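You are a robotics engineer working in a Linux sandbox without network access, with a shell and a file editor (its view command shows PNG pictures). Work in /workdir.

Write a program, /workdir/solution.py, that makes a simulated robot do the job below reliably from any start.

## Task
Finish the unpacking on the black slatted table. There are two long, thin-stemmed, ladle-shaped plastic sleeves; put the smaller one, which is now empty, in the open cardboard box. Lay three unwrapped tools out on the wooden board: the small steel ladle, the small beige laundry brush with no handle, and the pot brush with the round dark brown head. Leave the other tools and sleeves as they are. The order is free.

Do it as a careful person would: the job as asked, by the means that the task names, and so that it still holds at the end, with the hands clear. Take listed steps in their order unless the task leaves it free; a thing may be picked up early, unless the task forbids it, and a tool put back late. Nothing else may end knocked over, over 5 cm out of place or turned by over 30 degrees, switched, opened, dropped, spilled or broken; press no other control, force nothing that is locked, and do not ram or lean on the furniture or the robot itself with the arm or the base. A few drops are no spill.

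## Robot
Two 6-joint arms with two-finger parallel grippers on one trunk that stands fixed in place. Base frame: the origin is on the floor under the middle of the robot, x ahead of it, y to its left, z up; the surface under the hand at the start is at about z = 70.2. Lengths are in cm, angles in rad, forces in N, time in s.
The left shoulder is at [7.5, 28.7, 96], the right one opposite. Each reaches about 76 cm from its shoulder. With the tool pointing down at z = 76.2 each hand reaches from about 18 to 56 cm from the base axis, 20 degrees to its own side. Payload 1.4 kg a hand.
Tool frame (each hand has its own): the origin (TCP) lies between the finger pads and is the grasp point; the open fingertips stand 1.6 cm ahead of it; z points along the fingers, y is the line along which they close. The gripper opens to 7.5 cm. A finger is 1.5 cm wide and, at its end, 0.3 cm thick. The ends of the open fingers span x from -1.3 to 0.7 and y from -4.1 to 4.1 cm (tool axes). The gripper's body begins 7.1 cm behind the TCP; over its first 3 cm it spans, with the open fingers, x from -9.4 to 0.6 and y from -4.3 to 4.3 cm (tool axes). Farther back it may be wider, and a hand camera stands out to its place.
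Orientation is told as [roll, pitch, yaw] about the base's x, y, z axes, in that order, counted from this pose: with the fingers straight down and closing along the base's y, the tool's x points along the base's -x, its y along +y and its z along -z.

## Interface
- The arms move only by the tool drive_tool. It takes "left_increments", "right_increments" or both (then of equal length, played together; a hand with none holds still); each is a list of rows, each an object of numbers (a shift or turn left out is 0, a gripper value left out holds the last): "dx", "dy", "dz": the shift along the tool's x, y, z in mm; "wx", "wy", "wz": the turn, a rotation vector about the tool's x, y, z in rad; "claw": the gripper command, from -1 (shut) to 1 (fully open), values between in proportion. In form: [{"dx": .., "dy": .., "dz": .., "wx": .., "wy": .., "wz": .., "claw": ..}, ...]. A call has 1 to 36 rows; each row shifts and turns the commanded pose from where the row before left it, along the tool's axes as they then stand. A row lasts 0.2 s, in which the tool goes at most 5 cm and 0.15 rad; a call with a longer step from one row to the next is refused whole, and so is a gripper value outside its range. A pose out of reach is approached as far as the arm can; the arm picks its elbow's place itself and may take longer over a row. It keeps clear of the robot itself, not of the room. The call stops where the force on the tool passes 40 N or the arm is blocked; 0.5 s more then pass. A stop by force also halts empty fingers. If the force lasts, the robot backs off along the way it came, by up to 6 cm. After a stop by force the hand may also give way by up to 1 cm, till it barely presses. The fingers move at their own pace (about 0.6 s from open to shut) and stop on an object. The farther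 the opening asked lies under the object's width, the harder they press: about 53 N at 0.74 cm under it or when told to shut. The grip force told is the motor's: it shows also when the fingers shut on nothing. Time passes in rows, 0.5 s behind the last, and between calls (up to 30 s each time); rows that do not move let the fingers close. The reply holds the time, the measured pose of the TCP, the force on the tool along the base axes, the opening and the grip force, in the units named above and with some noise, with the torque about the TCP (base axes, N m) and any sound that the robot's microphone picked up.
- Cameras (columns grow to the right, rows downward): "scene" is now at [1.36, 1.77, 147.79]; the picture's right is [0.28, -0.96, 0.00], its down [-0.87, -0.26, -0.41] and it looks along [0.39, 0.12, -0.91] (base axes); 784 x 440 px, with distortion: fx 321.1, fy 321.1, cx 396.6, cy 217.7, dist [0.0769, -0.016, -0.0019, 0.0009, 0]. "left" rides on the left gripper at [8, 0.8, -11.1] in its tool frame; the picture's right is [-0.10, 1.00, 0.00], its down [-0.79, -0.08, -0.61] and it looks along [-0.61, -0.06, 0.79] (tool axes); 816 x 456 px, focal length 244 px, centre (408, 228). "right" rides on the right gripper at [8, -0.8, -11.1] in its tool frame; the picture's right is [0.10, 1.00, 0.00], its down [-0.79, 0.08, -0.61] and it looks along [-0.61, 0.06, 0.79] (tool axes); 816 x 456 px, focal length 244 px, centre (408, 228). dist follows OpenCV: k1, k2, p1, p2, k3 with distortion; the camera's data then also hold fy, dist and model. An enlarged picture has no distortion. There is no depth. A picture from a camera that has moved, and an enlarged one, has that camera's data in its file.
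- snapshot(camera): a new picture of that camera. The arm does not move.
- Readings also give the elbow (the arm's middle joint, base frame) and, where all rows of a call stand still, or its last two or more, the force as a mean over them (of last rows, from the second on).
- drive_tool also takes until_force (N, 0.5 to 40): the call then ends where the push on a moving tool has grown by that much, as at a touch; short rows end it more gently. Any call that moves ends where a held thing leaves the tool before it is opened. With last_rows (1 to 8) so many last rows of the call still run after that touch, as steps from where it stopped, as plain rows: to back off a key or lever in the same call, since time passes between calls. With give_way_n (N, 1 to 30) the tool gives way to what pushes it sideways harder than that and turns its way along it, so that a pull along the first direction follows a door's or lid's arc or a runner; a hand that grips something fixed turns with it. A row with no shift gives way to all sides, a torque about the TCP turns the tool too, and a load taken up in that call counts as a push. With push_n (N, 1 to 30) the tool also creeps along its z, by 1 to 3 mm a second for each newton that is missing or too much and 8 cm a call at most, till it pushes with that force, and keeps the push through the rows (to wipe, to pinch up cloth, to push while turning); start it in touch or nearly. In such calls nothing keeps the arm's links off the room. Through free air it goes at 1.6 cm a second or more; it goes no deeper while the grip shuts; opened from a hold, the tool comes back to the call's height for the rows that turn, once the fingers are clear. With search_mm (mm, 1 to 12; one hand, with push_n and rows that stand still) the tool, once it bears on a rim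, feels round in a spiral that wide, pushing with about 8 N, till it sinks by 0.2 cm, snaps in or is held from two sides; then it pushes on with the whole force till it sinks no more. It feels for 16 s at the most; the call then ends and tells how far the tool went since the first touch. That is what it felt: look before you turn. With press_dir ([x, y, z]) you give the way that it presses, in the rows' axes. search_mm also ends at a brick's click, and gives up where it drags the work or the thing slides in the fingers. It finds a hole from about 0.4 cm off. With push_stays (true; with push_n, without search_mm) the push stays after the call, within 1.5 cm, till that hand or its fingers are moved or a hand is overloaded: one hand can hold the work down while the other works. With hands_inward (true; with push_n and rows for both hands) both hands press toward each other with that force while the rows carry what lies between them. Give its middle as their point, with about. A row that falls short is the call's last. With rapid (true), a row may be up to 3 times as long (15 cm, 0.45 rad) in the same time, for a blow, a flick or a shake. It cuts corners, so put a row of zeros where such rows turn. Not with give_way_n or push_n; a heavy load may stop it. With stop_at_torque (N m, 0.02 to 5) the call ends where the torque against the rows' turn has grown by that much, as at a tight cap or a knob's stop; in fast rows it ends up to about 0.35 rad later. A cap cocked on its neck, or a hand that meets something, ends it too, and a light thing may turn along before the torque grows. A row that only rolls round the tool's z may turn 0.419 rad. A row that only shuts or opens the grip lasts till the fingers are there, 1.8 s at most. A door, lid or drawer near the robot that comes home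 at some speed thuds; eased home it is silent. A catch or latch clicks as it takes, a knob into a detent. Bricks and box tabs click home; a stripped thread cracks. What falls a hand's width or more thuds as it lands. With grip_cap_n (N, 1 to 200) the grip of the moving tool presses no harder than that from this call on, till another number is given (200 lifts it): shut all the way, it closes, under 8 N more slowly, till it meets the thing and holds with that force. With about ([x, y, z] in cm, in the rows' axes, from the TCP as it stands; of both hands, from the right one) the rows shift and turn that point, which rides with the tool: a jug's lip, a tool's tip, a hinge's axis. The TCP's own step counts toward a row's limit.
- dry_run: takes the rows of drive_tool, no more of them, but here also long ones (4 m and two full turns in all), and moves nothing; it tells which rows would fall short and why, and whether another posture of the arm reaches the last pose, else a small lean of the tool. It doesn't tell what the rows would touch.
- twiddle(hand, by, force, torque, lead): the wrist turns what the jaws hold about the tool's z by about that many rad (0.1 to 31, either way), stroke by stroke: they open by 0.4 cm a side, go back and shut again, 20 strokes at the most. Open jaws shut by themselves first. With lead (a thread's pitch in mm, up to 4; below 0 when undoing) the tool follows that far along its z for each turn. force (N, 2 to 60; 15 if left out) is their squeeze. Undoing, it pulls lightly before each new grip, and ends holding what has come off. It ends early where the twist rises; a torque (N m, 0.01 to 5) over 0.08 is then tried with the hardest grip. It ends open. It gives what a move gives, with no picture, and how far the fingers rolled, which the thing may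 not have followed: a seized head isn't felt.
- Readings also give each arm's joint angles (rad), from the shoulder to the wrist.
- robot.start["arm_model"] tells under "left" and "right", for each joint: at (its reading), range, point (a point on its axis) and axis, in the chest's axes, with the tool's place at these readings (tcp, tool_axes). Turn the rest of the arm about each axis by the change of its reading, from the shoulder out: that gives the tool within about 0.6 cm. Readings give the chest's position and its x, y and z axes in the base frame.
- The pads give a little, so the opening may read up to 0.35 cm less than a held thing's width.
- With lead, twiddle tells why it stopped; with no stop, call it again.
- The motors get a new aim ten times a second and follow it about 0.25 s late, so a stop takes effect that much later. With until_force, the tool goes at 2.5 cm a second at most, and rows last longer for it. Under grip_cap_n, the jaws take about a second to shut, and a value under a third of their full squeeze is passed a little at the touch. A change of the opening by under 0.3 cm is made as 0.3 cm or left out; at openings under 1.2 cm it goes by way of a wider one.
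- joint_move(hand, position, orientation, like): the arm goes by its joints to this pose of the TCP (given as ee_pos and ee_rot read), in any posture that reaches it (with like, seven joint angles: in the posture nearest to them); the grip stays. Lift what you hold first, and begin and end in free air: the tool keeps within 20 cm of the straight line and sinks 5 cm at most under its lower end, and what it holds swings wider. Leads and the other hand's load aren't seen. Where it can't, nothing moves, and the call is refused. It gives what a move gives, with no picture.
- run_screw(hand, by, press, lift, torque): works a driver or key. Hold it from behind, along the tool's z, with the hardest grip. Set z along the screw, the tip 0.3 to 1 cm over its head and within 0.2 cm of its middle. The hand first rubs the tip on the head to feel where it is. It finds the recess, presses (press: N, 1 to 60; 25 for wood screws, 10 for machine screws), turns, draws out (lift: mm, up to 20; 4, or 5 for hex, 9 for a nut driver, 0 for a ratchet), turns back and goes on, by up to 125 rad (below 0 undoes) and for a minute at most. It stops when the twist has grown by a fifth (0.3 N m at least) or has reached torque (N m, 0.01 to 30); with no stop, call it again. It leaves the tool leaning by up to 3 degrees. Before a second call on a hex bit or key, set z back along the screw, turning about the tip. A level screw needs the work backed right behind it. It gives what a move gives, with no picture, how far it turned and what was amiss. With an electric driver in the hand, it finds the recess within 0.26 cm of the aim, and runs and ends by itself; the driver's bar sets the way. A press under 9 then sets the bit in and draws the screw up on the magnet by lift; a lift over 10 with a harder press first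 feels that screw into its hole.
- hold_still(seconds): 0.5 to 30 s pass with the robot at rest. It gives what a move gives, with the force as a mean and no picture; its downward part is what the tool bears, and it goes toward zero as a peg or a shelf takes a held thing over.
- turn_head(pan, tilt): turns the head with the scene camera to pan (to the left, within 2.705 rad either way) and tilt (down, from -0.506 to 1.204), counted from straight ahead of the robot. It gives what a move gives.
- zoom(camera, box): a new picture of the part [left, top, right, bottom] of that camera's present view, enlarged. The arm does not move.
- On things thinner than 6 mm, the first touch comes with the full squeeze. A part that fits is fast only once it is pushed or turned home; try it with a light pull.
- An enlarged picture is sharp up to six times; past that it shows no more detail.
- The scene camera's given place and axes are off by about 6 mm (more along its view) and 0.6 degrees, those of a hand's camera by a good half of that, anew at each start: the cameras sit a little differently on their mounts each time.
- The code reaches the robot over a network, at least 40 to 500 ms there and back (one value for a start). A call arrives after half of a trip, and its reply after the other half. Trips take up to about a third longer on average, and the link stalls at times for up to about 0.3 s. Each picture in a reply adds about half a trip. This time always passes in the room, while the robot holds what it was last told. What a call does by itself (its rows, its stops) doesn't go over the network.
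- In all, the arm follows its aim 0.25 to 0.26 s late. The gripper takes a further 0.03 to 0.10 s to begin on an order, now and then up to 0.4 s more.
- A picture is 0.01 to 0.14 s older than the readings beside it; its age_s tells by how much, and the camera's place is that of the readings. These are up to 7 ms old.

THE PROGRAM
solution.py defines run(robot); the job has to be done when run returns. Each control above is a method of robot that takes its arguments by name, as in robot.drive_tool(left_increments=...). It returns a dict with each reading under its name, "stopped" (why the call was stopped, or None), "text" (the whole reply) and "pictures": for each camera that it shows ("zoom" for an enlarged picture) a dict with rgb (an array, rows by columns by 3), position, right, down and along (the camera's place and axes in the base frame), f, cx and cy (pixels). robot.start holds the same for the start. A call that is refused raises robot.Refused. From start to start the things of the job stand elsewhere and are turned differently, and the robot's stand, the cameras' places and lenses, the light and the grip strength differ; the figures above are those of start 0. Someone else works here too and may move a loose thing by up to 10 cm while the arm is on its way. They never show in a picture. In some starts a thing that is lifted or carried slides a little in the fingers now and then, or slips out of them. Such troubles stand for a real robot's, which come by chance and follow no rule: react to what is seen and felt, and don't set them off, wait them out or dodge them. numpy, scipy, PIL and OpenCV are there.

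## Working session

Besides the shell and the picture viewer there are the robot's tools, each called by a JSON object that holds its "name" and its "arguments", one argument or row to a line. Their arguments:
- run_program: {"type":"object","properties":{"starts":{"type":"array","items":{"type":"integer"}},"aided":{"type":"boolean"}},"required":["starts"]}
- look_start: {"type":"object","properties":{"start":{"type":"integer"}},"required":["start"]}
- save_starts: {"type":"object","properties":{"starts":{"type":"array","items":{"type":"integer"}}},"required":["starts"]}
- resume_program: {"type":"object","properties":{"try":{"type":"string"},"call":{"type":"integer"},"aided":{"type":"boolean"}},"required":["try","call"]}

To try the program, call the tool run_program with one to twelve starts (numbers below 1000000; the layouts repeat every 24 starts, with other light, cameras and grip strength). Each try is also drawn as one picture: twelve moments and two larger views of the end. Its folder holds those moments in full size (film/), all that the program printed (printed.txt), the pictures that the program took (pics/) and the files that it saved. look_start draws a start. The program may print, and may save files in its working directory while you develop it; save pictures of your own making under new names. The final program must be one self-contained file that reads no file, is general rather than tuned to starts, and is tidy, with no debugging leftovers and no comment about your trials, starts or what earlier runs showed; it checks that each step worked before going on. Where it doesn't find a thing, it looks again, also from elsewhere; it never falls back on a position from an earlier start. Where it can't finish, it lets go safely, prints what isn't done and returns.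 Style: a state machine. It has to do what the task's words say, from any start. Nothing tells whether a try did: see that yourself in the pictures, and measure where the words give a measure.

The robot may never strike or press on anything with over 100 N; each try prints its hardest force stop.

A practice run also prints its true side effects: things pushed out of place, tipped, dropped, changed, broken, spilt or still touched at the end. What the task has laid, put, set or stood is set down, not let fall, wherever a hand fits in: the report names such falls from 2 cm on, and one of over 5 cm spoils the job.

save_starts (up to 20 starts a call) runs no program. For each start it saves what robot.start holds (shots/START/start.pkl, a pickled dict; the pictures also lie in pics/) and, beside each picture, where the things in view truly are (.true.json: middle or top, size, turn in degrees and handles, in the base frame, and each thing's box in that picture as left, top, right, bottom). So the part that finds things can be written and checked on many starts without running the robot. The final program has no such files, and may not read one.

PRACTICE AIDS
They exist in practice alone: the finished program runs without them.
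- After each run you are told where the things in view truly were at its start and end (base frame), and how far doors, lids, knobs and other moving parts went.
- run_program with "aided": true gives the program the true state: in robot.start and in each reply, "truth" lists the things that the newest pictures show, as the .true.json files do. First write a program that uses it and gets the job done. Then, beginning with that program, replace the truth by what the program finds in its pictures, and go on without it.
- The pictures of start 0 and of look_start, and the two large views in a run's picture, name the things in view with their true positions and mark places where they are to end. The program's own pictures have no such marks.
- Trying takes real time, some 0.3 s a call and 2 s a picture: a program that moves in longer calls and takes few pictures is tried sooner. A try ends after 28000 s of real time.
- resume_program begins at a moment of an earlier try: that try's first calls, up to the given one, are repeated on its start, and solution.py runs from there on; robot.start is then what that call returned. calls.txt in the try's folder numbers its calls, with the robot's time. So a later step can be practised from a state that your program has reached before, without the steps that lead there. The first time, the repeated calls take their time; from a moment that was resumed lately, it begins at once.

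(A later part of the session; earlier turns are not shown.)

View /workdir/runs/004_start0/pics/005_zoom.png

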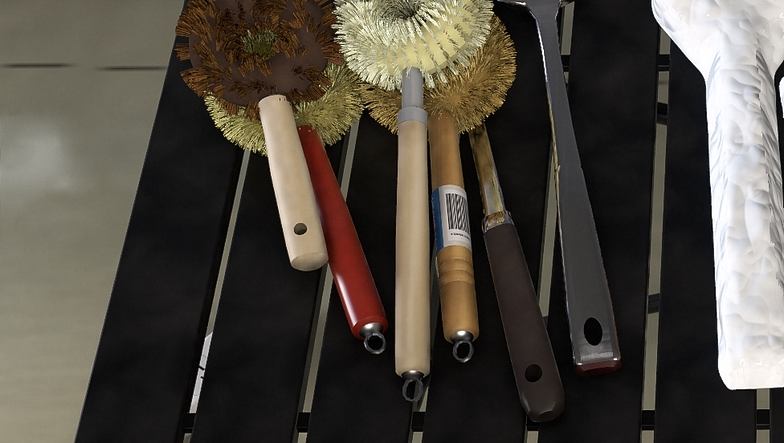

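View /workdir/runs/004_start0/pics/006_zoom.png

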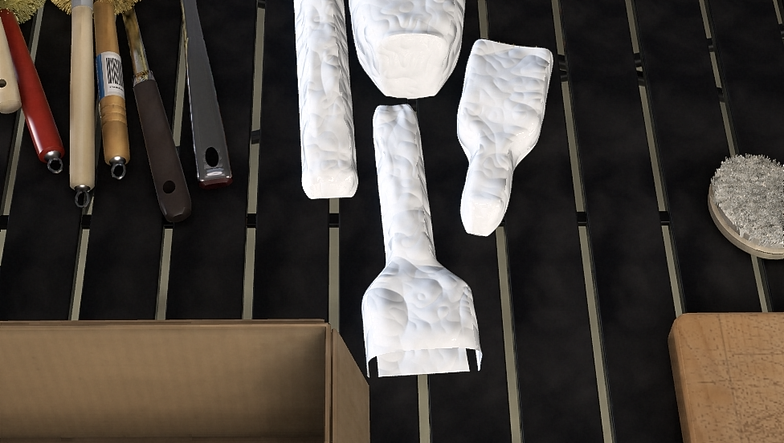

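View /workdir/runs/004_start0/pics/007_zoom.png

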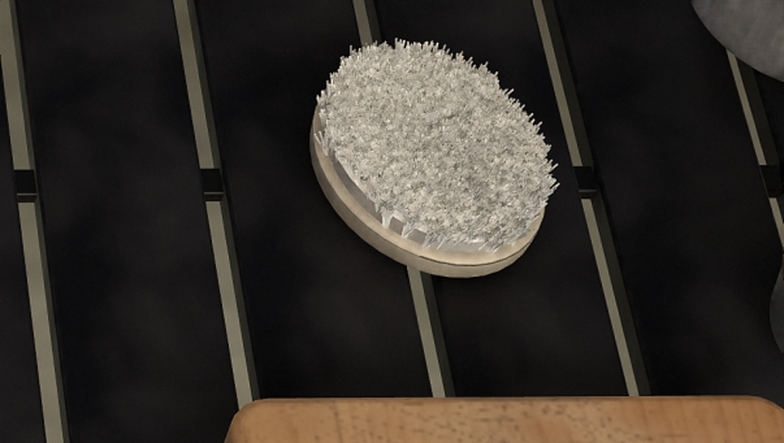

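View /workdir/runs/004_start0/pics/008_zoom.png

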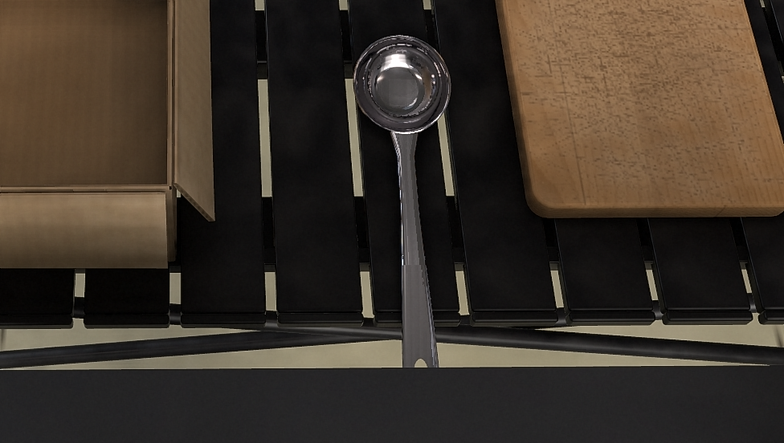

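View /workdir/runs/004_start0/film.png

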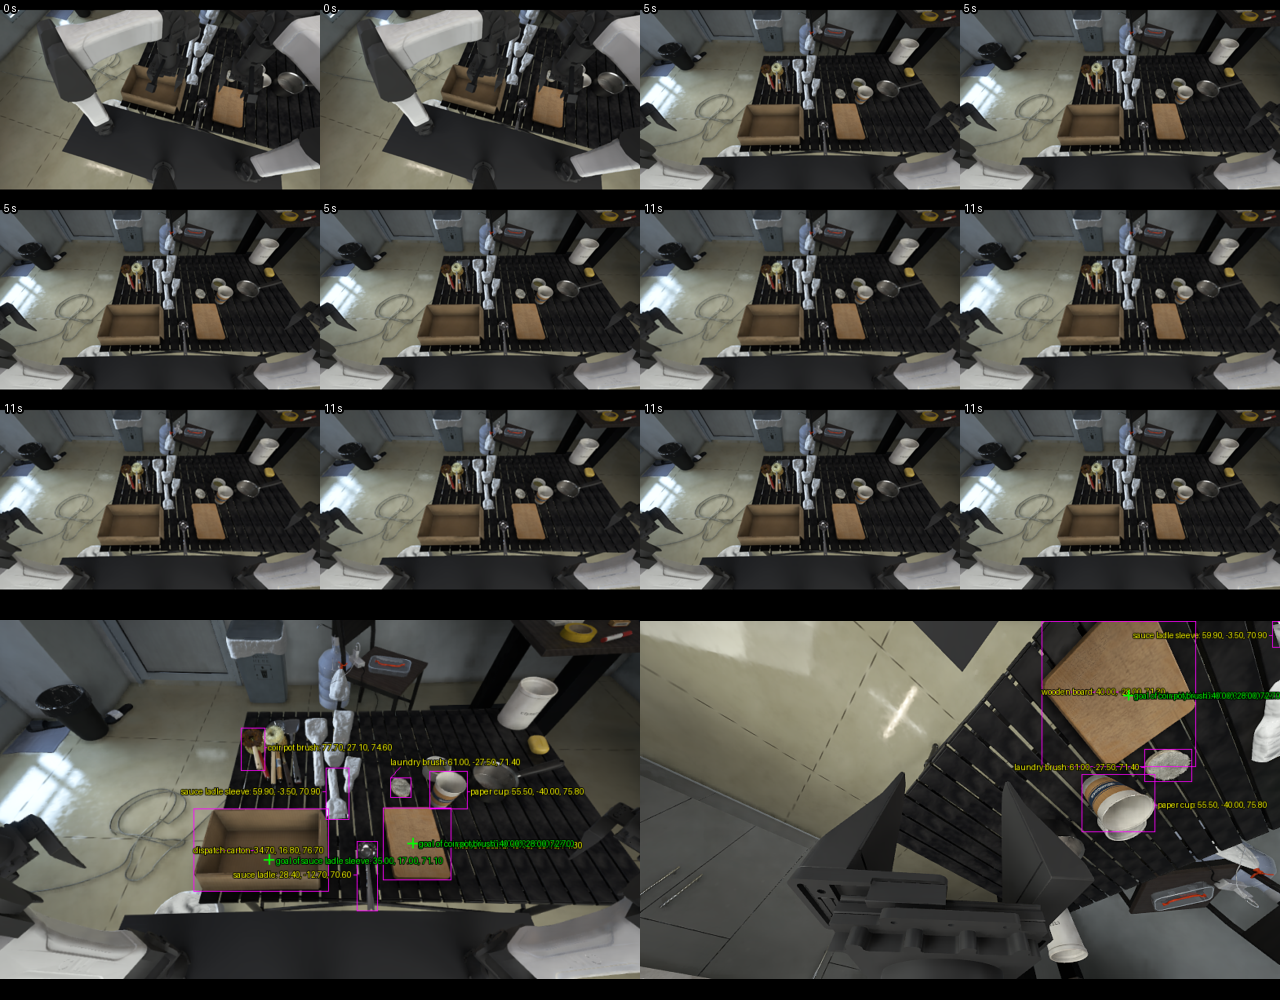

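```bash
cd /workdir; python3 - <<'E'
import pickle,numpy as np
np.set_printoptions(precision=3,suppress=True)
for s in (0,1,10,12,14):
    st=pickle.load(open(f'shots/{s}/start.pkl','rb'))
    print(s,st['left_ee_rot'],st['left_joint angles'],st['right_ee_rot'],st['right_joint angles'])
    for h in('left','right'):
        m=st['arm_model'][h]
        if s in(1,12): print(h,m)
E
grep -E 'left_ee|^##' runs/004_start0/printed.txt; cat shots/1/pics/000_*.true.json
```

```text
0 [-0.007, 0.004, -0.003] [0.726, 0.218, 0.0, 1.41, 1.511, 1.564, 0.721] [0.011, -0.005, 0.004] [0.471, 0.162, 0.0, 1.477, 1.496, 1.564, 0.468]
1 [0.002, -0.002, -0.007] [0.003, 0.077, 0.0, 1.576, 1.487, 1.573, -0.003] [0.004, -0.002, 0.007] [-0.265, -0.049, 0.0, 1.705, 1.487, 1.567, -0.272]
left {'at': [0.00279, 0.07679, 0.0, 1.57621, 1.48685, 1.57202, -0.00419], 'range': [[-2.58309, 3.01942], [-1.53589, 2.05949], [0.0, 0.0], [0.03491, 3.05433], [-1.53589, 1.53589], [0.03491, 3.10669], [-2.05949, 2.05949]], 'point': [[6.0, 30.0, -4.09], [8.0, 29.99, 0.0], [8.0, 29.99, 0.0], [10.03, 29.99, 26.32], [34.94, 29.92, 30.29], [38.9, 29.91, 22.9], [34.95, 29.93, 19.36]], 'axis': [[0.0, 0.0, -1.0], [0.0027, 1.0, 0.0], [0.0, 0.0, 0.0], [0.0027, 1.0, 0.0], [0.0027, 1.0, 0.0], [1.0, -0.0027, 0.0017], [-0.0017, -0.0012, 1.0]], 'slides': [False, False, False, False, False, False, False], 'tcp': [30.58, 29.97, 6.25], 'tool_axes': [[-1.0, 0.0069, -0.0017], [0.0069, 1.0, 0.0012], [0.0017, 0.0012, -1.0]]}
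right {'at': [-0.26546, -0.04974, 0.0, 1.70449, 1.48667, 1.56661, -0.27297], 'range': [[-2.58309, 3.01942], [-1.53589, 2.05949], [0.0, 0.0], [0.03491, 3.05433], [-1.53589, 1.53589], [0.03491, 3.10669], [-2.05949, 2.05949]], 'point': [[6.0, -30.0, -4.09], [7.93, -30.52, 0.0], [7.93, -30.52, 0.0], [6.66, -30.18, 26.37], [30.71, -36.71, 30.29], [34.52, -37.75, 22.89], [30.71, -36.7, 19.36]], 'axis': [[0.0, 0.0, 1.0], [0.2623, 0.965, 0.0], [0.0, 0.0, 0.0], [0.2623, 0.965, 0.0], [0.2623, 0.965, 0.0], [-0.965, 0.2623, -0.0002], [0.0013, 0.0041, -1.0]], 'slides': [False, False, False, False, False, False, False], 'tcp': [26.33, -36.68, 6.26], 'tool_axes': [[-1.0, -0.0076, -0.0014], [-0.0076, 1.0, 0.004], [0.0013, 0.0041, -1.0]]}
10 [0.227, -0.644, -0.338] [0.003, -0.904, 0.0, 2.862, 0.506, 1.59, -0.267] [-0.23, -0.677, 0.365] [-0.005, -0.894, 0.0, 2.854, 0.473, 1.566, -0.284]
12 [0.007, 0.0, -0.007] [0.003, 0.468, 0.0, 1.628, 1.045, 1.578, -0.003] [-0.007, 0.002, 0.01] [0.005, 0.469, 0.0, 1.627, 1.047, 1.578, -0.005]
left {'at': [0.00349, 0.46792, 0.0, 1.62839, 1.04528, 1.5783, -0.00401], 'range': [[-2.58309, 3.01942], [-1.53589, 2.05949], [0.0, 0.0], [0.03491, 3.05433], [-1.53589, 1.53589], [0.03491, 3.10669], [-2.05949, 2.05949]], 'point': [[6.0, 30.0, -4.09], [8.0, 29.99, 0.0], [8.0, 29.99, 0.0], [19.91, 29.95, 23.56], [44.11, 29.87, 16.46], [48.06, 29.85, 9.06], [44.11, 29.89, 5.53]], 'axis': [[0.0, 0.0, -1.0], [0.0035, 1.0, 0.0], [0.0, 0.0, 0.0], [0.0035, 1.0, 0.0], [0.0035, 1.0, 0.0], [1.0, -0.0035, 0.0001], [-0.0001, -0.0075, 1.0]], 'slides': [False, False, False, False, False, False, False], 'tcp': [39.71, 30.03, -7.57], 'tool_axes': [[-1.0, 0.0075, 0.0], [0.0075, 0.9999, 0.0075], [0.0001, 0.0075, -1.0]]}
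right {'at': [0.00559, 0.4688, 0.0, 1.627, 1.0479, 1.5769, -0.00559], 'range': [[-2.58309, 3.01942], [-1.53589, 2.05949], [0.0, 0.0], [0.03491, 3.05433], [-1.53589, 1.53589], [0.03491, 3.10669], [-2.05949, 2.05949]], 'point': [[6.0, -30.0, -4.09], [8.0, -29.99, 0.0], [8.0, -29.99, 0.0], [19.93, -29.92, 23.55], [44.13, -29.78, 16.46], [48.07, -29.76, 9.05], [44.11, -29.81, 5.53]], 'axis': [[0.0, 0.0, 1.0], [-0.0056, 1.0, 0.0], [0.0, 0.0, 0.0], [-0.0056, 1.0, 0.0], [-0.0056, 1.0, 0.0], [-1.0, -0.0056, 0.0021], [-0.0021, -0.0062, -1.0]], 'slides': [False, False, False, False, False, False, False], 'tcp': [39.69, -29.94, -7.56], 'tool_axes': [[-0.9999, -0.0113, 0.0021], [-0.0113, 0.9999, -0.0061], [-0.0021, -0.0062, -1.0]]}
14 [0.239, -0.646, -0.358] [0.009, -0.904, 0.0, 2.861, 0.504, 1.593, -0.278] [-0.211, -0.658, 0.335] [-0.003, -0.904, 0.0, 2.857, 0.503, 1.569, -0.267]
## jm [] None
left_ee_pos: [20.13, 50.26, 99.92]
left_ee_rot: [0.005, -0.002, 0.904]
## jm [] None
left_ee_pos: [20.1, 50.26, 99.92]
left_ee_rot: [0.005, -0.002, 0.902]
## head [] None
left_ee_pos: [20.1, 50.27, 99.92]
left_ee_rot: [0.005, -0.002, 0.902]
## snap ['scene'] None
## zoom ['zoom'] None
## zoom ['zoom'] None
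## zoom ['zoom'] None
## zoom ['zoom'] None
## zoom ['zoom'] None
## drive [] None
left_ee_pos: [20.01, 50.09, 96.98]
left_ee_rot: [0.005, 0.003, 0.9]
## drive [] None
left_ee_pos: [19.99, 50.09, 96.98]
left_ee_rot: [0.005, 0.004, 0.902]
## drive [] None
left_ee_pos: [19.99, 50.09, 96.98]
left_ee_rot: [0.005, 0.004, 0.902]
## dry [] None
## hold [] None
left_ee_pos: [19.99, 50.09, 96.98]
left_ee_rot: [0.005, 0.005, 0.902]
{"time_s": 0.0, "things": [{"name": "sauce ladle sleeve", "centre": [45.0, -40.1, 70.9], "corners": [[37.0, -31.5, 70.3], [35.5, -33.3, 70.3], [50.9, -50.1, 71.3], [55.7, -44.7, 70.2]], "top_z": 73.5, "box": [57, 193, 109, 268]}, {"name": "dispatch carton", "centre": [48.7, -76.2, 76.7], "size": [34.8, 22.7, 13.0], "yaw": -128.0, "tilt": 0, "foot_top_z": [70.2, 83.2], "box": [0, 242, 54, 338]}, {"name": "sauce ladle", "centre": [71.6, -58.3, 70.5], "size": [21.7, 5.9, 4.2], "yaw": 134.0, "tilt": 15, "foot_top_z": [65.7, 75.4], "box": [90, 289, 122, 321]}, {"name": "wooden board", "centre": [76.4, -36.8, 71.3], "size": [24.0, 16.0, 2.2], "yaw": 135.0, "tilt": 0, "foot_top_z": [70.2, 72.4], "box": [151, 277, 235, 341]}, {"name": "laundry brush", "centre": [47.9, -20.4, 71.4], "size": [8.0, 6.4, 2.4], "yaw": -36.0, "tilt": 0, "foot_top_z": [70.2, 72.6], "box": [157, 211, 198, 245]}, {"name": "coir pot brush", "centre": [10.8, -49.1, 74.6], "size": [17.5, 8.0, 3.3], "yaw": 151.0, "tilt": 17, "foot_top_z": [70.4, 78.8]}, {"name": "nylon pot brush", "centre": [17.9, -46.0, 73.9], "size": [26.9, 8.0, 3.3], "yaw": 139.0, "tilt": 19, "foot_top_z": [68.3, 79.5]}, {"name": "laundry brush sleeve", "centre": [33.0, -27.5, 71.8], "corners": [[32.8, -20.9, 72.7], [26.4, -27.3, 72.8], [35.4, -32.3, 70.5], [37.9, -29.8, 70.4]], "top_z": 75.4, "box": [37, 127, 119, 196]},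 {"name": "ladle sleeve", "centre": [26.4, -30.2, 71.1], "corners": [[17.1, -15.5, 72.6], [10.7, -22.7, 71.4], [38.2, -42.9, 70.4], [40.2, -40.6, 70.4]], "top_z": 74.2, "box": [0, 24, 73, 204]}, {"name": "skimmer", "centre": [16.7, -41.0, 71.3], "size": [38.5, 9.0, 1.9], "yaw": 150.0, "tilt": 13, "foot_top_z": [69.0, 73.6]}, {"name": "sisal pot brush", "centre": [18.2, -44.2, 71.9], "size": [23.9, 8.0, 3.3], "yaw": 144.0, "tilt": 12, "foot_top_z": [68.6, 75.1]}, {"name": "wok turner", "centre": [17.7, -36.0, 71.1], "size": [36.6, 9.4, 3.4], "yaw": 145.0, "tilt": 3, "foot_top_z": [68.4, 73.8]}, {"name": "laundry brush", "centre": [32.6, -27.2, 71.4], "size": [8.0, 6.4, 2.4], "yaw": 137.0, "tilt": 0, "foot_top_z": [70.2, 72.6], "box": [58, 140, 108, 163]}, {"name": "red-handled pot brush", "centre": [13.7, -49.2, 71.6], "size": [23.5, 8.0, 3.3], "yaw": 156.0, "tilt": 3, "foot_top_z": [69.4, 73.8]}, {"name": "flat brush", "centre": [43.8, -29.6, 71.5], "size": [14.6, 4.9, 0.9], "yaw": 124.0, "tilt": 2, "foot_top_z": [70.8, 72.2], "box": [118, 187, 150, 206]}, {"name": "flat brush sleeve", "centre": [44.0, -29.9, 71.0], "corners": [[37.1, -24.8, 70.2], [48.0, -37.4, 70.4], [49.1, -36.6, 70.4], [42.1, -21.5, 71.2]], "top_z": 72.5, "box": [102, 181, 158, 240]}]}{"time_s": 0.0, "things": [{"name": "sauce ladle sleeve", "centre": [45.0, -40.1, 70.9], "corners": [[37.0, -31.5, 70.3], [35.5, -33.3, 70.3], [50.9, -50.1, 71.3], [55.7, -44.7, 70.2]], "top_z": 73.5, "box": [343, 163, 427, 246]}, {"name": "dispatch carton", "centre": [48.7, -76.2, 76.7], "size": [34.8, 22.7, 13.0], "yaw": -128.0, "tilt": 0, "foot_top_z": [70.2, 83.2], "box": [0, 93, 291, 305]}, {"name": "sauce ladle", "centre": [71.6, -58.3, 70.5], "size": [21.7, 5.9, 4.2], "yaw": 134.0, "tilt": 15, "foot_top_z": [65.7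, 75.4]}, {"name": "wooden board", "centre": [76.4, -36.8, 71.3], "size": [24.0, 16.0, 2.2], "yaw": 135.0, "tilt": 0, "foot_top_z": [70.2, 72.4], "box": [333, 267, 432, 315]}, {"name": "laundry brush", "centre": [47.9, -20.4, 71.4], "size": [8.0, 6.4, 2.4], "yaw": -36.0, "tilt": 0, "foot_top_z": [70.2, 72.6], "box": [451, 213, 470, 245]}, {"name": "coir pot brush", "centre": [10.8, -49.1, 74.6], "size": [17.5, 8.0, 3.3], "yaw": 151.0, "tilt": 17, "foot_top_z": [70.4, 78.8], "box": [285, 0, 307, 22]}, {"name": "nylon pot brush", "centre": [17.9, -46.0, 73.9], "size": [26.9, 8.0, 3.3], "yaw": 139.0, "tilt": 19, "foot_top_z": [68.3, 79.5], "box": [294, 1, 367, 98]}, {"name": "laundry brush sleeve", "centre": [33.0, -27.5, 71.8], "corners": [[32.8, -20.9, 72.7], [26.4, -27.3, 72.8], [35.4, -32.3, 70.5], [37.9, -29.8, 70.4]], "top_z": 75.4, "box": [425, 119, 493, 187]}, {"name": "ladle sleeve", "centre": [26.4, -30.2, 71.1], "corners": [[17.1, -15.5, 72.6], [10.7, -22.7, 71.4], [38.2, -42.9, 70.4], [40.2, -40.6, 70.4]], "top_z": 74.2, "box": [367, 33, 573, 181]}, {"name": "skimmer", "centre": [16.7, -41.0, 71.3], "size": [38.5, 9.0, 1.9], "yaw": 150.0, "tilt": 13, "foot_top_z": [69.0, 73.6], "box": [318, 14, 397, 140]}, {"name": "sisal pot brush", "centre": [18.2, -44.2, 71.9], "size": [23.9, 8.0, 3.3], "yaw": 144.0, "tilt": 12, "foot_top_z": [68.6, 75.1], "box": [315, 9, 414, 102]}, {"name": "wok turner", "centre": [17.7, -36.0, 71.1], "size": [36.6, 9.4, 3.4], "yaw": 145.0, "tilt": 3, "foot_top_z": [68.4, 73.8], "box": [340, 21, 442, 142]}, {"name": "laundry brush", "centre": [32.6, -27.2, 71.4], "size": [8.0, 6.4, 2.4], "yaw": 137.0, "tilt": 0, "foot_top_z": [70.2, 72.6]}, {"name": "red-handled pot brush", "centre": [13.7, -49.2, 71.6], "size": [23.5, 8.0, 3.3], "yaw": 156.0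, "tilt": 3, "foot_top_z": [69.4, 73.8], "box": [292, 0, 325, 73]}, {"name": "flat brush", "centre": [43.8, -29.6, 71.5], "size": [14.6, 4.9, 0.9], "yaw": 124.0, "tilt": 2, "foot_top_z": [70.8, 72.2]}, {"name": "flat brush sleeve", "centre": [44.0, -29.9, 71.0], "corners": [[37.1, -24.8, 70.2], [48.0, -37.4, 70.4], [49.1, -36.6, 70.4], [42.1, -21.5, 71.2]], "top_z": 72.5, "box": [391, 182, 472, 226]}]}{"time_s": 0.0, "things": [{"name": "sauce ladle sleeve", "centre": [45.0, -40.1, 70.9], "corners": [[37.0, -31.5, 70.3], [35.5, -33.3, 70.3], [50.9, -50.1, 71.3], [55.7, -44.7, 70.2]], "top_z": 73.5, "box": [320, 226, 347, 292]}, {"name": "dispatch carton", "centre": [48.7, -76.2, 76.7], "size": [34.8, 22.7, 13.0], "yaw": -128.0, "tilt": 0, "foot_top_z": [70.2, 83.2], "box": [359, 151, 412, 215]}, {"name": "sauce ladle", "centre": [71.6, -58.3, 70.5], "size": [21.7, 5.9, 4.2], "yaw": 134.0, "tilt": 15, "foot_top_z": [65.7, 75.4], "box": [305, 173, 319, 208]}, {"name": "wooden board", "centre": [76.4, -36.8, 71.3], "size": [24.0, 16.0, 2.2], "yaw": 135.0, "tilt": 0, "foot_top_z": [70.2, 72.4], "box": [225, 190, 286, 254]}, {"name": "laundry brush", "centre": [47.9, -20.4, 71.4], "size": [8.0, 6.4, 2.4], "yaw": -36.0, "tilt": 0, "foot_top_z": [70.2, 72.6], "box": [264, 287, 291, 318]}, {"name": "coir pot brush", "centre": [10.8, -49.1, 74.6], "size": [17.5, 8.0, 3.3], "yaw": 151.0, "tilt": 17, "foot_top_z": [70.4, 78.8], "box": [463, 287, 480, 303]}, {"name": "nylon pot brush", "centre": [17.9, -46.0, 73.9], "size": [26.9, 8.0, 3.3], "yaw": 139.0, "tilt": 19, "foot_top_z": [68.3, 79.5], "box": [408, 254, 423, 282]}, {"name": "laundry brush sleeve", "centre": [33.0, -27.5, 71.8], "corners": [[32.8, -20.9, 72.7], [26.4, -27.3, 72.8], [35.4, -32.3, 70.5], [37.9, -29.8, 70.4]],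 "top_z": 75.4, "box": [319, 291, 356, 333]}, {"name": "ladle sleeve", "centre": [26.4, -30.2, 71.1], "corners": [[17.1, -15.5, 72.6], [10.7, -22.7, 71.4], [38.2, -42.9, 70.4], [40.2, -40.6, 70.4]], "top_z": 74.2, "box": [349, 264, 378, 375]}, {"name": "skimmer", "centre": [16.7, -41.0, 71.3], "size": [38.5, 9.0, 1.9], "yaw": 150.0, "tilt": 13, "foot_top_z": [69.0, 73.6], "box": [386, 252, 411, 295]}, {"name": "sisal pot brush", "centre": [18.2, -44.2, 71.9], "size": [23.9, 8.0, 3.3], "yaw": 144.0, "tilt": 12, "foot_top_z": [68.6, 75.1], "box": [402, 260, 417, 289]}, {"name": "wok turner", "centre": [17.7, -36.0, 71.1], "size": [36.6, 9.4, 3.4], "yaw": 145.0, "tilt": 3, "foot_top_z": [68.4, 73.8], "box": [378, 262, 401, 310]}, {"name": "laundry brush", "centre": [32.6, -27.2, 71.4], "size": [8.0, 6.4, 2.4], "yaw": 137.0, "tilt": 0, "foot_top_z": [70.2, 72.6], "box": [330, 323, 347, 329]}, {"name": "red-handled pot brush", "centre": [13.7, -49.2, 71.6], "size": [23.5, 8.0, 3.3], "yaw": 156.0, "tilt": 3, "foot_top_z": [69.4, 73.8], "box": [417, 260, 426, 272]}, {"name": "flat brush", "centre": [43.8, -29.6, 71.5], "size": [14.6, 4.9, 0.9], "yaw": 124.0, "tilt": 2, "foot_top_z": [70.8, 72.2]}, {"name": "flat brush sleeve", "centre": [44.0, -29.9, 71.0], "corners": [[37.1, -24.8, 70.2], [48.0, -37.4, 70.4], [49.1, -36.6, 70.4], [42.1, -21.5, 71.2]], "top_z": 72.5, "box": [297, 260, 325, 313]}]}
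```

{"name": "save_starts", "arguments": {
  "starts": [40,25]
}}

```text
start 40: the simulator could not run this start; take another
shots/25: start.pkl, pics/000_scene.true.json, pics/000_right.true.json, pics/000_left.true.json
```

```bash
mkdir -p /workdir/dev; cd /workdir/dev; cat > kin.py <<'E'
import numpy as np
from scipy.spatial.transform import Rotation as Rot
UP=np.array([0,0,1.0])
DOWN_AXES=np.diag([-1.0,1.0,-1.0])
def rot_of(rpy): return Rot.from_euler('xyz',rpy).as_matrix()@DOWN_AXES
def rpy_of(R): return Rot.from_matrix(R@DOWN_AXES).as_euler('xyz')
def tool(yaw,lean=0.0,roll=0.0):
    """fingers lean by `lean` toward heading yaw; closing axis level"""
    return Rot.from_euler('xyz',[roll,-lean,yaw]).as_matrix()@DOWN_AXES
def wrap(a): return (a+np.pi)%(2*np.pi)-np.pi
L1,L2,L3,OFF=26.4,25.22,7.39,np.array([4.4,0,16.65])
def ik(hand,p,R):
    base=np.array([6,30 if hand=='left' else -30,96.0])
    w=np.asarray(p)-R@OFF-base
    az=np.arctan2(w[1],w[0]); er=np.array([np.cos(az),np.sin(az),0]); et=np.cross(UP,er)
    z=R[:,2]; side=np.arcsin(np.clip(z@et,-1,1))
    phi=np.arctan2(z@er,z[2])%(2*np.pi)
    r=w@er-2-L3*np.sin(phi); h=w[2]-L3*np.cos(phi)
    d=np.hypot(r,h)
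    if d>L1+L2: return None,L1+L2-d
    bend=np.arccos(np.clip((d*d-L1*L1-L2*L2)/(2*L1*L2),-1,1))
    q2=np.arctan2(r,h)-np.arctan2(L2*np.sin(bend),L1+L2*np.cos(bend))
    q4=bend+0.2403; q5=phi-q2-q4
    n5=-np.cos(phi)*er+np.sin(phi)*UP
    roll=np.arctan2(np.cross(-n5,R[:,0])@z,-n5@R[:,0])
    return np.array([az,q2,q4,q5,side,roll]),L1+L2-d
E
python3 - <<'E'
from kin import *
import pickle
np.set_printoptions(precision=3,suppress=True)
for s in (0,1,10,12):
    st=pickle.load(open(f'../shots/{s}/start.pkl','rb'))
    for h in('left','right'):
        R=rot_of(st[h+'_ee_rot'])
        print(s,h,ik(h,st[h+'_ee_pos'],R)[0],st[h+'_joint angles'], np.abs(R.T-np.array(st['arm_model'][h]['tool_axes'])).max().round(4))
for lean in range(0,65,5):
    R=tool(0,np.radians(lean)); ok=[]
    for r in np.arange(0,80,.25):
        q,m=ik('left',[6+r,30,72.5],R)
        if q is not None and -1.53<q[1]<2.05 and q[2]<3.05 and abs(q[3])<1.53: ok.append(r)
    print(lean,min(ok),max(ok),'cam',(R@np.array([8,0,-11.1])).round(1))
E
```

```text
0 left [-0.725  0.219  1.409  1.513 -0.008 -0.722] [0.726, 0.218, 0.0, 1.41, 1.511, 1.564, 0.721] 0.0011
0 right [0.472 0.162 1.475 1.495 0.008 0.468] [0.471, 0.162, 0.0, 1.477, 1.496, 1.564, 0.468] 0.0006
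1 left [-0.004  0.076  1.576  1.487  0.002  0.003] [0.003, 0.077, 0.0, 1.576, 1.487, 1.573, -0.003] 0.0008
1 right [-0.266 -0.051  1.705  1.486  0.004 -0.273] [-0.265, -0.049, 0.0, 1.705, 1.487, 1.567, -0.272] 0.0007
10 left [-0.004 -0.904  2.862  0.506  0.021  0.265] [0.003, -0.904, 0.0, 2.862, 0.506, 1.59, -0.267] 0.0007
10 right [-0.006 -0.894  2.854  0.473  0.009 -0.286] [-0.005, -0.894, 0.0, 2.854, 0.473, 1.566, -0.284] 0.0018
12 left [-0.003  0.468  1.629  1.044  0.007  0.004] [0.003, 0.468, 0.0, 1.628, 1.045, 1.578, -0.003] 0.0005
12 right [ 0.006  0.469  1.627  1.048 -0.007 -0.004] [0.005, 0.469, 0.0, 1.627, 1.047, 1.578, -0.005] 0.0013
0 6.25 49.0 cam [-8.   0.  11.1]
5 8.5 51.25 cam [-8.9  0.  10.4]
10 10.5 53.25 cam [-9.8  0.   9.5]
15 12.75 55.5 cam [-10.6   0.    8.7]
20 14.75 57.5 cam [-11.3   0.    7.7]
25 17.0 59.75 cam [-11.9   0.    6.7]
30 19.0 61.75 cam [-12.5   0.    5.6]
35 20.75 63.75 cam [-12.9   0.    4.5]
40 0.0 65.5 cam [-13.3   0.    3.4]
45 0.0 67.25 cam [-13.5   0.    2.2]
50 0.0 68.75 cam [-13.6   0.    1. ]
55 0.0 70.25 cam [-13.7   0.   -0.2]
60 0.0 71.5 cam [-13.6   0.   -1.4]
```

```bash
cd /workdir/dev; cat > base.py <<'E'
import pickle, cv2
class Bot:
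    def __init__(s,robot):
        s.r=robot; s.last=robot.start; s.log=[]
        s.truth={}
        s.note(robot.start)
    def note(s,r):
        for t in r.get('truth',[]) or []:
            if t['name']=='laundry brush' and t['name'] in s.truth and np.hypot(*(np.array(t['centre'][:2])-[32.6,-27.2]))<1: continue
            s.truth[t['name']]=t
        if 'left_ee_pos' in r: s.last=r
        return r
    def pose(s,h): return np.array(s.last[h+'_ee_pos']),rot_of(s.last[h+'_ee_rot'])
    def jm(s,h,p,R):
        return s.note(s.r.joint_move(hand=h,position=list(map(float,p)),orientation=list(map(float,rpy_of(R)))))
    def go(s,h,p,R,step=3.0,claw=None,**kw):
        p0,R0=s.pose(h); p=np.array(p,float)
        rv=Rot.from_matrix(R0.T@R).as_rotvec()
        n=int(max(1,np.ceil(np.linalg.norm(p-p0)/step),np.ceil(np.linalg.norm(rv)/0.12)))
        rows=[];Rc=R0
        for i in range(n):
            d=Rc.T@(p-p0)/n*10
            row=dict(zip(('dx','dy','dz','wx','wy','wz'),map(float,(*d,*(rv/n)))))
            if claw is not None: row['claw']=claw
            rows.append(row); Rc=Rc@Rot.from_rotvec(rv/n).as_matrix()
        for i in range(0,n,36):
            r=s.note(s.r.drive_tool(**{h+'_increments':rows[i:i+36]},**kw))
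            if r['stopped']: print('STOP',r['stopped']); break
        p1,R1=s.pose(h)
        print('go',h,p.round(1),'err',(p1-p).round(2),np.degrees(Rot.from_matrix(R1@R.T).as_rotvec()).round(1),'F',r[h+'_force'],'open',r[h+'_opening'])
        return r
    def keep(s,tag,r,cam):
        s.note(r)
        pic=dict(r['pictures'][cam]); pic['jpg']=cv2.imencode('.png',pic.pop('rgb'))[1]
        s.log.append(dict(tag=tag,pic=pic,state={k:v for k,v in s.last.items() if k not in('pictures','text','truth')},truth=dict(s.truth)))
        return r['pictures'][cam]
    def snap(s,tag,cam): return s.keep(tag,s.r.snapshot(camera=cam),cam)
    def zoom(s,tag,p,P,times,cam='scene'):
        d=np.array(P)-p['position']; z=d@p['along']; x,y=(d@p['right'])/z,(d@p['down'])/z
        if 'dist' in p:
            k=p['dist']; r2=x*x+y*y; g=1+k[0]*r2+k[1]*r2*r2; x,y=x*g,y*g
        H,W=p['rgb'].shape[:2]; w,h=W/times,H/times
        u=np.clip(p['cx']+p['f']*x-w/2,0,W-w); v=np.clip(p['cy']+p['f']*y-h/2,0,H-h)
        return s.keep(tag,s.r.zoom(camera=cam,box=[int(u),int(v),int(u+w),int(v+h)]),'zoom')
    def save(s): pickle.dump(s.log,open('log.pkl','wb'))
E
cat > exp1.py <<'E'
def run(robot):
    b=Bot(robot)
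    b.jm('left',[20,50,102],tool(0.9)); b.jm('right',[20,-50,102],tool(-0.9))
    b.note(robot.turn_head(pan=0.0,tilt=1.0))
    p=b.snap('scene','scene')
    b.zoom('wide',p,[52,0,71],1.7)
    T=b.truth; B=np.array(T['wooden board']['centre']); 
    b.zoom('board',p,B,4)
    for dx,dy,z,yaw,lean in((0,0,90,0,0),(0,0,80,0,0),(0,0,76,0,0),(0,0,80,1.2,0),(0,0,80,-1.2,0),(8,0,80,0,.5),(8,0,86,0,0.3)):
        for k in range(2): b.go('right',[B[0]+dx,B[1]+dy,z],tool(yaw,lean))
        b.snap('rb','right')
        if z==76: b.zoom('rbs',p,[B[0],B[1],80],3)
    b.go('right',[35,-20,95],tool(0,0)); 
    b.go('right',[35,-10,95],tool(1.9,0)); b.zoom('rbs',p,[35,-10,102],2)
    b.go('right',[40,-5,100],tool(1.57,0,1.0)); b.zoom('rbs',p,[35,-12,102],2)
    b.jm('right',[20,-50,102],tool(-0.9))
    C=np.array(T['coir pot brush']['centre'])
    b.go('left',[45,25,102],tool(0,.4))
    b.go('left',[C[0]-12,C[1]-3,90],tool(0.1,.75)); b.snap('lb','left')
    b.go('left',[C[0]-9,C[1]-2,82],tool(0.1,.78)); b.snap('lb','left')
    b.zoom('lbs',p,C-[8,0,0],3)
    b.go('left',[C[0]-12,C[1]-3,95],tool(0.1,.75))
    b.go('left',[B[0]+3,B[1]+10,92],tool(-1,.6)); b.snap('lb','left')
    b.go('left',[B[0]+3,B[1]+6,82],tool(-1,.6)); b.snap('lb','left')
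    b.go('left',[B[0]+3,B[1]+10,92],tool(-1,.6))
    b.save()
E
cat kin.py base.py exp1.py > ../solution.py
```

```text
(no output)
```

{"name": "run_program", "arguments": {
  "starts": [0,2,3],
  "aided": true
}}

```text
start 0: the program ran to its end; ended at 54 s after 46 calls; force stops 0; side effects: none; picture: runs/006_start0/film.png
truly, at the start (base frame, cm): sauce ladle sleeve middle [59.9, -3.5, 70.9]; dispatch carton middle [34.7, 16.8, 76.7], turned -90.0 degrees; sauce ladle middle [28.4, -12.7, 70.6], turned -1.0 degrees; wooden board middle [40.0, -28.0, 71.3], turned 0.0 degrees; laundry brush middle [61.0, -27.5, 71.4], turned -155.0 degrees; coir pot brush middle [77.7, 27.1, 74.6], turned 16.0 degrees; paper cup middle [55.5, -40.0, 75.8], turned -90.0 degrees
truly, at the end (base frame, cm): sauce ladle sleeve middle [59.9, -3.5, 70.9]; dispatch carton middle [34.7, 16.8, 76.7], turned -90.0 degrees; sauce ladle middle [28.4, -12.7, 70.6], turned -1.0 degrees; wooden board middle [40.0, -28.0, 71.3], turned 0.0 degrees; laundry brush middle [61.0, -27.5, 71.4], turned -155.0 degrees; coir pot brush middle [77.7, 27.1, 74.6], turned 16.0 degrees; paper cup middle [55.5, -40.0, 75.8], turned -90.0 degrees; flat brush sleeve middle [67.8, -10.0, 71.0]; oil dish middle [68.5, -41.5, 72.5], turned -90.0 degrees; laundry brush sleeve middle [77.3, -3.9, 71.8]
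go right [ 40. -28.  90.] err [-0.16  0.23  0.56] [ 0.4 -0.7 -0.4] F [-1.5, -0.2, -0.6] open 7.5
go right [ 40. -28.  90.] err [ 0.    0.04 -0.1 ] [0.1 0.3 0.2] F [-5.3, -1.2, -0.2] open 7.5
go right [ 40. -28.  80.] err [0.43 0.05 0.44] [ 0.  -0.6  0.2] F [0.1, 0.9, 2.3] open 7.5
go right [ 40. -28.  80.] err [-0.31 -0.03 -0.24] [0.  0.2 0. ] F [-3.7, -0.1, 1.6] open 7.5
go right [ 40. -28.  76.] err [0.16 0.06 0.18] [-0.3 -0.4  0.2] F [-3.4, 0.0, 2.3] open 7.5
go right [ 40. -28.  76.] err [ 0.   -0.01 -0.11] [-0.2  0.1  0.1] F [-0.3, 0.5, 1.2] open 7.5
go right [ 40. -28.  80.] err [-0.24 -0.16 -0.65] [ 0.2  1.  -0.5] F [4.5, -0.2, -1.9] open 7.5
go right [ 40. -28.  80.] err [-0.02  0.06 -0.01] [ 0.1 -0.   0.1] F [2.4, -0.1, -0.6] open 7.5
go right [ 40. -28.  80.] err [-0.16  0.22  0.05] [-0.1  0.5  1.1] F [4.2, 1.3, -1.1] open 7.5
go right [ 40. -28.  80.] err [ 0.   -0.02 -0.08] [-0.2 -0.2 -0.3] F [-1.3, 0.4, -1.2] open 7.5
go right [ 48. -28.  80.] err [ 0.01 -0.39  0.  ] [-0.3  0.1 -1.6] F [4.6, 0.3, -1.2] open 7.5
go right [ 48. -28.  80.] err [0.13 0.02 0.04] [ 0.3 -0.3  0.5] F [3.6, -0.8, -1.3] open 7.5
go right [ 48. -28.  86.] err [-0.08  0.    0.54] [-0.1 -1.   0.5] F [-7.1, 0.2, -0.5] open 7.5
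go right [ 48. -28.  86.] err [-0.06  0.12  0.04] [0.1 0.2 0.1] F [-8.4, -1.6, 0.5] open 7.5
go right [ 35. -20.  95.] err [-0.06 -0.14 -0.8 ] [-0.6  1.4  0.3] F [1.3, -1.3, -2.3] open 7.5
go right [ 35. -10.  95.] err [0.34 0.11 0.63] [ 0.3 -0.6 -1. ] F [-2.2, -2.4, -1.8] open 7.5
go right [ 40.  -5. 100.] err [-3.74 -3.74 -3.45] [  9.1 -50.1  14.3] F [-6.0, -4.0, -1.5] open 7.5
go left [ 45.  25. 102.] err [-0.44 -0.01  0.45] [-0.4 -0.   0.3] F [-7.2, 0.6, -4.5] open 7.5
go left [65.7 24.1 90. ] err [ 0.29 -0.26  0.31] [ 0.3  0.1 -0.8] F [-12.3, 1.9, -1.9] open 7.5
go left [68.7 25.1 82. ] err [0.04 0.16 0.05] [-0.1 -0.   0.5] F [3.0, -0.3, 1.0] open 7.5
go left [65.7 24.1 95. ] err [ 0.01  0.15 -1.46] [ 0.1  0.7 -0.1] F [-9.3, 1.7, -3.6] open 7.5
go left [ 43. -18.  92.] err [0.73 0.61 1.89] [-1.6 -2.1  2. ] F [-2.5, 1.8, 1.7] open 7.5
go left [ 43. -22.  82.] err [0.34 2.15 2.66] [ 0.4 -0.5  0.6] F [0.7, -1.7, 0.7] open 7.5
go left [ 43. -18.  92.] err [-0.54 -0.5  -3.55] [1.2 1.1 0.2] F [-0.1, -0.9, -1.5] open 7.5

start 2: the program ran to its end; ended at 65 s after 46 calls; force stops 0; side effects: none; picture: runs/006_start2/film.png
truly, at the start (base frame, cm): sauce ladle sleeve middle [54.9, -3.5, 70.9]; dispatch carton middle [29.7, 16.8, 76.7], turned -90.0 degrees; sauce ladle middle [29.5, -14.2, 70.8], turned 180.0 degrees; wooden board middle [35.0, -28.0, 71.3], turned 0.0 degrees; laundry brush middle [57.7, -28.2, 71.4], turned -120.0 degrees; coir pot brush middle [72.7, 27.1, 74.6], turned 16.0 degrees; paper cup middle [50.5, -40.0, 75.8], turned -90.0 degrees
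truly, at the end (base frame, cm): sauce ladle sleeve middle [54.9, -3.5, 70.9]; dispatch carton middle [29.7, 16.8, 76.7], turned -90.0 degrees; sauce ladle middle [29.5, -14.2, 70.8], turned 180.0 degrees; wooden board middle [29.3, -26.0, 71.3], turned 0.0 degrees; laundry brush middle [57.7, -28.2, 71.4], turned -120.0 degrees; coir pot brush middle [72.7, 27.1, 74.6], turned 16.0 degrees; paper cup middle [50.5, -40.0, 75.8], turned -90.0 degrees; flat brush sleeve middle [62.8, -10.0, 71.0]; oil dish middle [63.5, -41.5, 72.5], turned -90.0 degrees; laundry brush sleeve middle [72.3, -3.9, 71.8]
go right [ 35. -28.  90.] err [-0.47  0.08  0.4 ] [ 0.5 -0.3 -0.2] F [-7.0, -1.5, -0.4] open 7.5
go right [ 35. -28.  90.] err [-0.05  0.04  0.01] [ 0.1  0.1 -0.1] F [-6.8, -1.6, -1.5] open 7.5
go right [ 35. -28.  80.] err [0.66 0.11 0.33] [ 0.2 -0.8  0.1] F [-1.5, -0.2, 2.8] open 7.5
go right [ 35. -28.  80.] err [-0.04 -0.09 -0.1 ] [ 0.   0.2 -0.1] F [3.1, 1.0, 0.2] open 7.5
go right [ 35. -28.  76.] err [0.04 0.01 0.02] [-0.2  0.1  0.1] F [0.1, -0.7, 1.7] open 7.5
go right [ 35. -28.  76.] err [0.03 0.01 0.02] [-0.2  0.2  0.1] F [0.1, -1.1, 2.0] open 7.5
go right [ 35. -28.  80.] err [-0.09 -0.06 -0.57] [-0.4  0.3 -0.5] F [4.0, 0.1, -2.3] open 7.5
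go right [ 35. -28.  80.] err [-0.24 -0.04 -0.06] [-0.2  0.4  0.2] F [1.7, -1.2, -1.4] open 7.5
go right [ 35. -28.  80.] err [0.06 0.24 0.04] [ 0.4 -0.2  0.6] F [3.0, 0.5, -0.8] open 7.5
go right [ 35. -28.  80.] err [-0.02  0.06  0.04] [ 0.  -0.1  0.1] F [3.0, 0.4, -1.6] open 7.5
go right [ 43. -28.  80.] err [ 0.08 -0.42  0.02] [-0.3 -0.1 -1.1] F [2.8, 0.4, -0.4] open 7.5
go right [ 43. -28.  80.] err [0.05 0.01 0.  ] [ 0.2 -0.1 -0. ] F [0.7, -0.9, -1.1] open 7.5
go right [ 43. -28.  86.] err [-0.16  0.11  0.08] [-0.4  0.1  0.2] F [-5.9, -0.6, -1.5] open 7.5
go right [ 43. -28.  86.] err [0.11 0.1  0.26] [ 0.1 -0.5  0.4] F [3.7, 0.6, 0.9] open 7.5
go right [ 35. -20.  95.] err [-0.21 -0.23 -0.48] [-0.1  0.7  0.3] F [0.6, -0.1, -1.5] open 7.5
go right [ 35. -10.  95.] err [ 0.27 -0.08  0.41] [ 0.6 -0.4 -0.7] F [-1.3, -1.4, -1.8] open 7.5
go right [ 40.  -5. 100.] err [-4.13 -4.07 -3.65] [  8.3 -48.4  14.5] F [-6.4, -3.7, -2.9] open 7.5
go left [ 45.  25. 102.] err [-0.43 -0.1   0.46] [-0.9 -0.   0.3] F [-7.5, 1.9, -5.0] open 7.5
go left [60.7 24.1 90. ] err [0.29 0.03 0.08] [ 0.3 -0.1 -0.6] F [-0.5, 0.6, 2.1] open 7.5
go left [63.7 25.1 82. ] err [ 0.   -0.16  0.29] [ 0.  -0.2  0.3] F [-3.3, 0.6, 0.9] open 7.5
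go left [60.7 24.1 95. ] err [ 0.15  0.27 -1.68] [ 0.3  1.  -0.3] F [2.7, -0.1, -2.0] open 7.5
go left [ 38. -18.  92.] err [ 0.26 -0.19  1.32] [-0.4 -1.1  0.6] F [-7.4, 10.9, -3.2] open 7.5
go left [ 38. -22.  82.] err [ 0.    0.35 -0.13] [ 0.4  0.2 -0.3] F [-6.7, 11.7, -0.5] open 7.5
go left [ 38. -18.  92.] err [-0.19 -0.33 -1.39] [ 0.7  0.5 -0.1] F [-3.0, 3.9, -2.8] open 7.5

start 3: the program ran to its end; ended at 50 s after 46 calls; force stops 0; side effects: none; picture: runs/006_start3/film.png
truly, at the start (base frame, cm): sauce ladle sleeve middle [54.9, -8.5, 70.9]; dispatch carton middle [31.6, 15.2, 76.7], turned -78.0 degrees; sauce ladle middle [23.5, -15.7, 70.6], turned -8.0 degrees; wooden board middle [35.0, -33.0, 71.3], turned 0.0 degrees; laundry brush middle [66.5, -25.4, 71.4], turned -26.0 degrees; coir pot brush middle [72.7, 22.1, 74.6], turned 16.0 degrees; paper cup middle [50.5, -45.0, 75.8], turned -90.0 degrees
truly, at the end (base frame, cm): sauce ladle sleeve middle [54.9, -8.5, 70.9]; dispatch carton middle [31.6, 15.2, 76.7], turned -78.0 degrees; sauce ladle middle [23.5, -15.7, 70.6], turned -8.0 degrees; wooden board middle [35.0, -33.0, 71.3], turned 0.0 degrees; laundry brush middle [66.5, -25.4, 71.4], turned -26.0 degrees; coir pot brush middle [72.7, 22.1, 74.6], turned 16.0 degrees; paper cup middle [50.5, -45.0, 75.8], turned -90.0 degrees; flat brush sleeve middle [62.8, -15.0, 71.0]; oil dish middle [63.5, -46.5, 72.5], turned -90.0 degrees; laundry brush sleeve middle [72.3, -8.9, 71.8]
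go right [ 35. -33.  90.] err [-0.42  0.26  0.37] [ 0.6  0.3 -0.6] F [-4.8, 0.3, -0.7] open 7.5
go right [ 35. -33.  90.] err [0.03 0.11 0.01] [ 0.3 -0.  -0.1] F [-3.9, -0.1, -1.6] open 7.5
go right [ 35. -33.  80.] err [ 0.49 -0.03  0.38] [ 0.  -1.   0.2] F [0.0, -0.5, 1.1] open 7.5
go right [ 35. -33.  80.] err [-0.06 -0.05 -0.17] [-0.2 -0.   0.2] F [-5.8, -0.3, 0.5] open 7.5
go right [ 35. -33.  76.] err [ 0.1  -0.05  0.09] [-0.2 -0.   0.2] F [0.4, -0.9, 1.8] open 7.5
go right [ 35. -33.  76.] err [ 0.1  -0.01  0.05] [ 0.1 -0.1  0.1] F [-0.9, 0.2, 3.2] open 7.5
go right [ 35. -33.  80.] err [-0.03  0.   -0.4 ] [ 0.2  0.8 -0.6] F [4.6, -0.5, -0.9] open 7.5
go right [ 35. -33.  80.] err [-0.17  0.01 -0.02] [ 0.1  0.1 -0.2] F [3.6, -0.3, -1.5] open 7.5
go right [ 35. -33.  80.] err [-0.13  0.15 -0.08] [0.  0.3 1. ] F [5.4, 0.0, -1.8] open 7.5
go right [ 35. -33.  80.] err [ 0.01  0.02 -0.01] [-0.1 -0.   0.1] F [2.4, -0.1, -0.6] open 7.5
go right [ 43. -33.  80.] err [-0.02 -0.37  0.01] [-0.3  0.1 -0.9] F [4.5, -0.9, -1.0] open 7.5
go right [ 43. -33.  80.] err [-0.01  0.01  0.  ] [ 0.3  0.2 -0.1] F [1.1, -1.6, -1.6] open 7.5
go right [ 43. -33.  86.] err [-0.2   0.22  0.02] [ 0.  -0.4  0.4] F [-5.5, -0.6, -1.6] open 7.5
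go right [ 43. -33.  86.] err [0.18 0.08 0.46] [ 0.1 -0.9  0.3] F [-4.7, 0.8, -1.4] open 7.5
go right [ 35. -20.  95.] err [ 0.06 -0.28 -0.18] [-0.4  0.4  0.3] F [-1.3, -0.6, -1.2] open 7.5
go right [ 35. -10.  95.] err [0.2  0.09 0.1 ] [ 0.4  0.1 -1. ] F [0.2, -0.3, 0.4] open 7.5
go right [ 40.  -5. 100.] err [-4.26 -3.98 -4.09] [  7.8 -47.7  14.7] F [-5.2, -3.6, -2.0] open 7.5
go left [ 45.  25. 102.] err [-0.29 -0.02  0.14] [-1.   0.4  0.4] F [1.4, 0.5, 1.2] open 7.5
go left [60.7 19.1 90. ] err [-0.28  0.09  0.35] [ 0.4 -0.  -0.4] F [-10.1, 3.1, 0.6] open 7.5
go left [63.7 20.1 82. ] err [ 0.3  -0.28 -0.07] [0.1 0.2 0.3] F [-8.3, 0.6, 0.9] open 7.5
go left [60.7 19.1 95. ] err [ 0.11  0.19 -1.33] [-0.1  0.3 -0.1] F [-3.2, 1.2, -4.1] open 7.5
go left [ 38. -23.  92.] err [2.03 2.99 1.84] [-1.5 -1.9  5. ] F [-2.1, 3.0, 1.3] open 7.5
go left [ 38. -27.  82.] err [1.38 5.73 8.96] [-0.8 -1.4  3.8] F [-0.5, 1.6, 0.7] open 7.5
go left [ 38. -23.  92.] err [ 1.28  1.74 -1.04] [-0.7 -1.3  3.7] F [0.4, 0.5, 0.9] open 7.5
```

```bash
cd /workdir/dev; cat > util.py <<'E'
import pickle,cv2,numpy as np,glob
np.set_printoptions(precision=2,suppress=True,linewidth=160)
def load(run):
    L=pickle.load(open(glob.glob(f'/workdir/runs/{run}/**/log.pkl',recursive=True)[0],'rb'))
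    for e in L:
        if 'pic' in e: e['pic']['rgb']=cv2.imdecode(e['pic'].pop('jpg'),1)
    return L
def proj(p,P):
    d=np.asarray(P,float)-p['position']; z=d@p['along']; x,y=(d@p['right'])/z,(d@p['down'])/z
    if 'dist' in p:
        k=p['dist']; r2=x*x+y*y; g=1+k[0]*r2+k[1]*r2*r2
        x,y=x*g+2*k[2]*x*y+k[3]*(r2+2*x*x),y*g+k[2]*(r2+2*y*y)+2*k[3]*x*y
    return np.stack([p['cx']+p['f']*x,p['cy']+p.get('fy',p['f'])*y],-1)
def rect(t,z,size=None):
    a=np.radians(t['yaw']); u=np.array([np.cos(a),np.sin(a),0]); v=np.array([-u[1],u[0],0]); c=np.array([*t['centre'][:2],z]); s=size or t['size']
    return np.array([c+u*s[0]/2*i+v*s[1]/2*j for i,j in((1,1),(1,-1),(-1,-1),(-1,1))])
def sheet(ims,name,cols=2,scale=1):
    h=max(i.shape[0] for i in ims); w=max(i.shape[1] for i in ims)
    ims=[np.pad(i if i.ndim==3 else np.dstack([i]*3),((0,h-i.shape[0]),(0,w-i.shape[1]),(0,0))) for i in ims]
    while len(ims)%cols: ims.append(ims[0]*0)
    S=np.vstack([np.hstack(ims[i:i+cols]) for i in range(0,len(ims),cols)])
    if scale!=1: S=cv2.resize(S,None,fx=scale,fy=scale,interpolation=cv2.INTER_AREA)
    cv2.imwrite(f'/workdir/pics/{name}.png',np.ascontiguousarray(S[:,:,::-1]))
E
ls ../runs/006_start0; python3 - <<'E'
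from util import *
L=load('006_start0')
ims=[]
for e in L:
    if e['tag'] in('rb',):
        im=e['pic']['rgb'].copy()
        cv2.polylines(im,[proj(e['pic'],rect(e['truth']['wooden board'],72.4)).astype(np.int32)],True,(0,255,0))
        cv2.circle(im,tuple(proj(e['pic'],e['state']['right_ee_pos']).astype(int)),3,(255,0,0),-1)
        ims.append(im)
sheet(ims[:6],'a')
ims=[e['pic']['rgb'] for e in L if e['tag'] in('rbs','lbs')]+[e['pic']['rgb'] for e in L if e['tag']=='lb'][:2]
sheet(ims,'b')
E
```

```text
calls.txt
film
film.png
log.pkl
pics
printed.txt
solution.py
```

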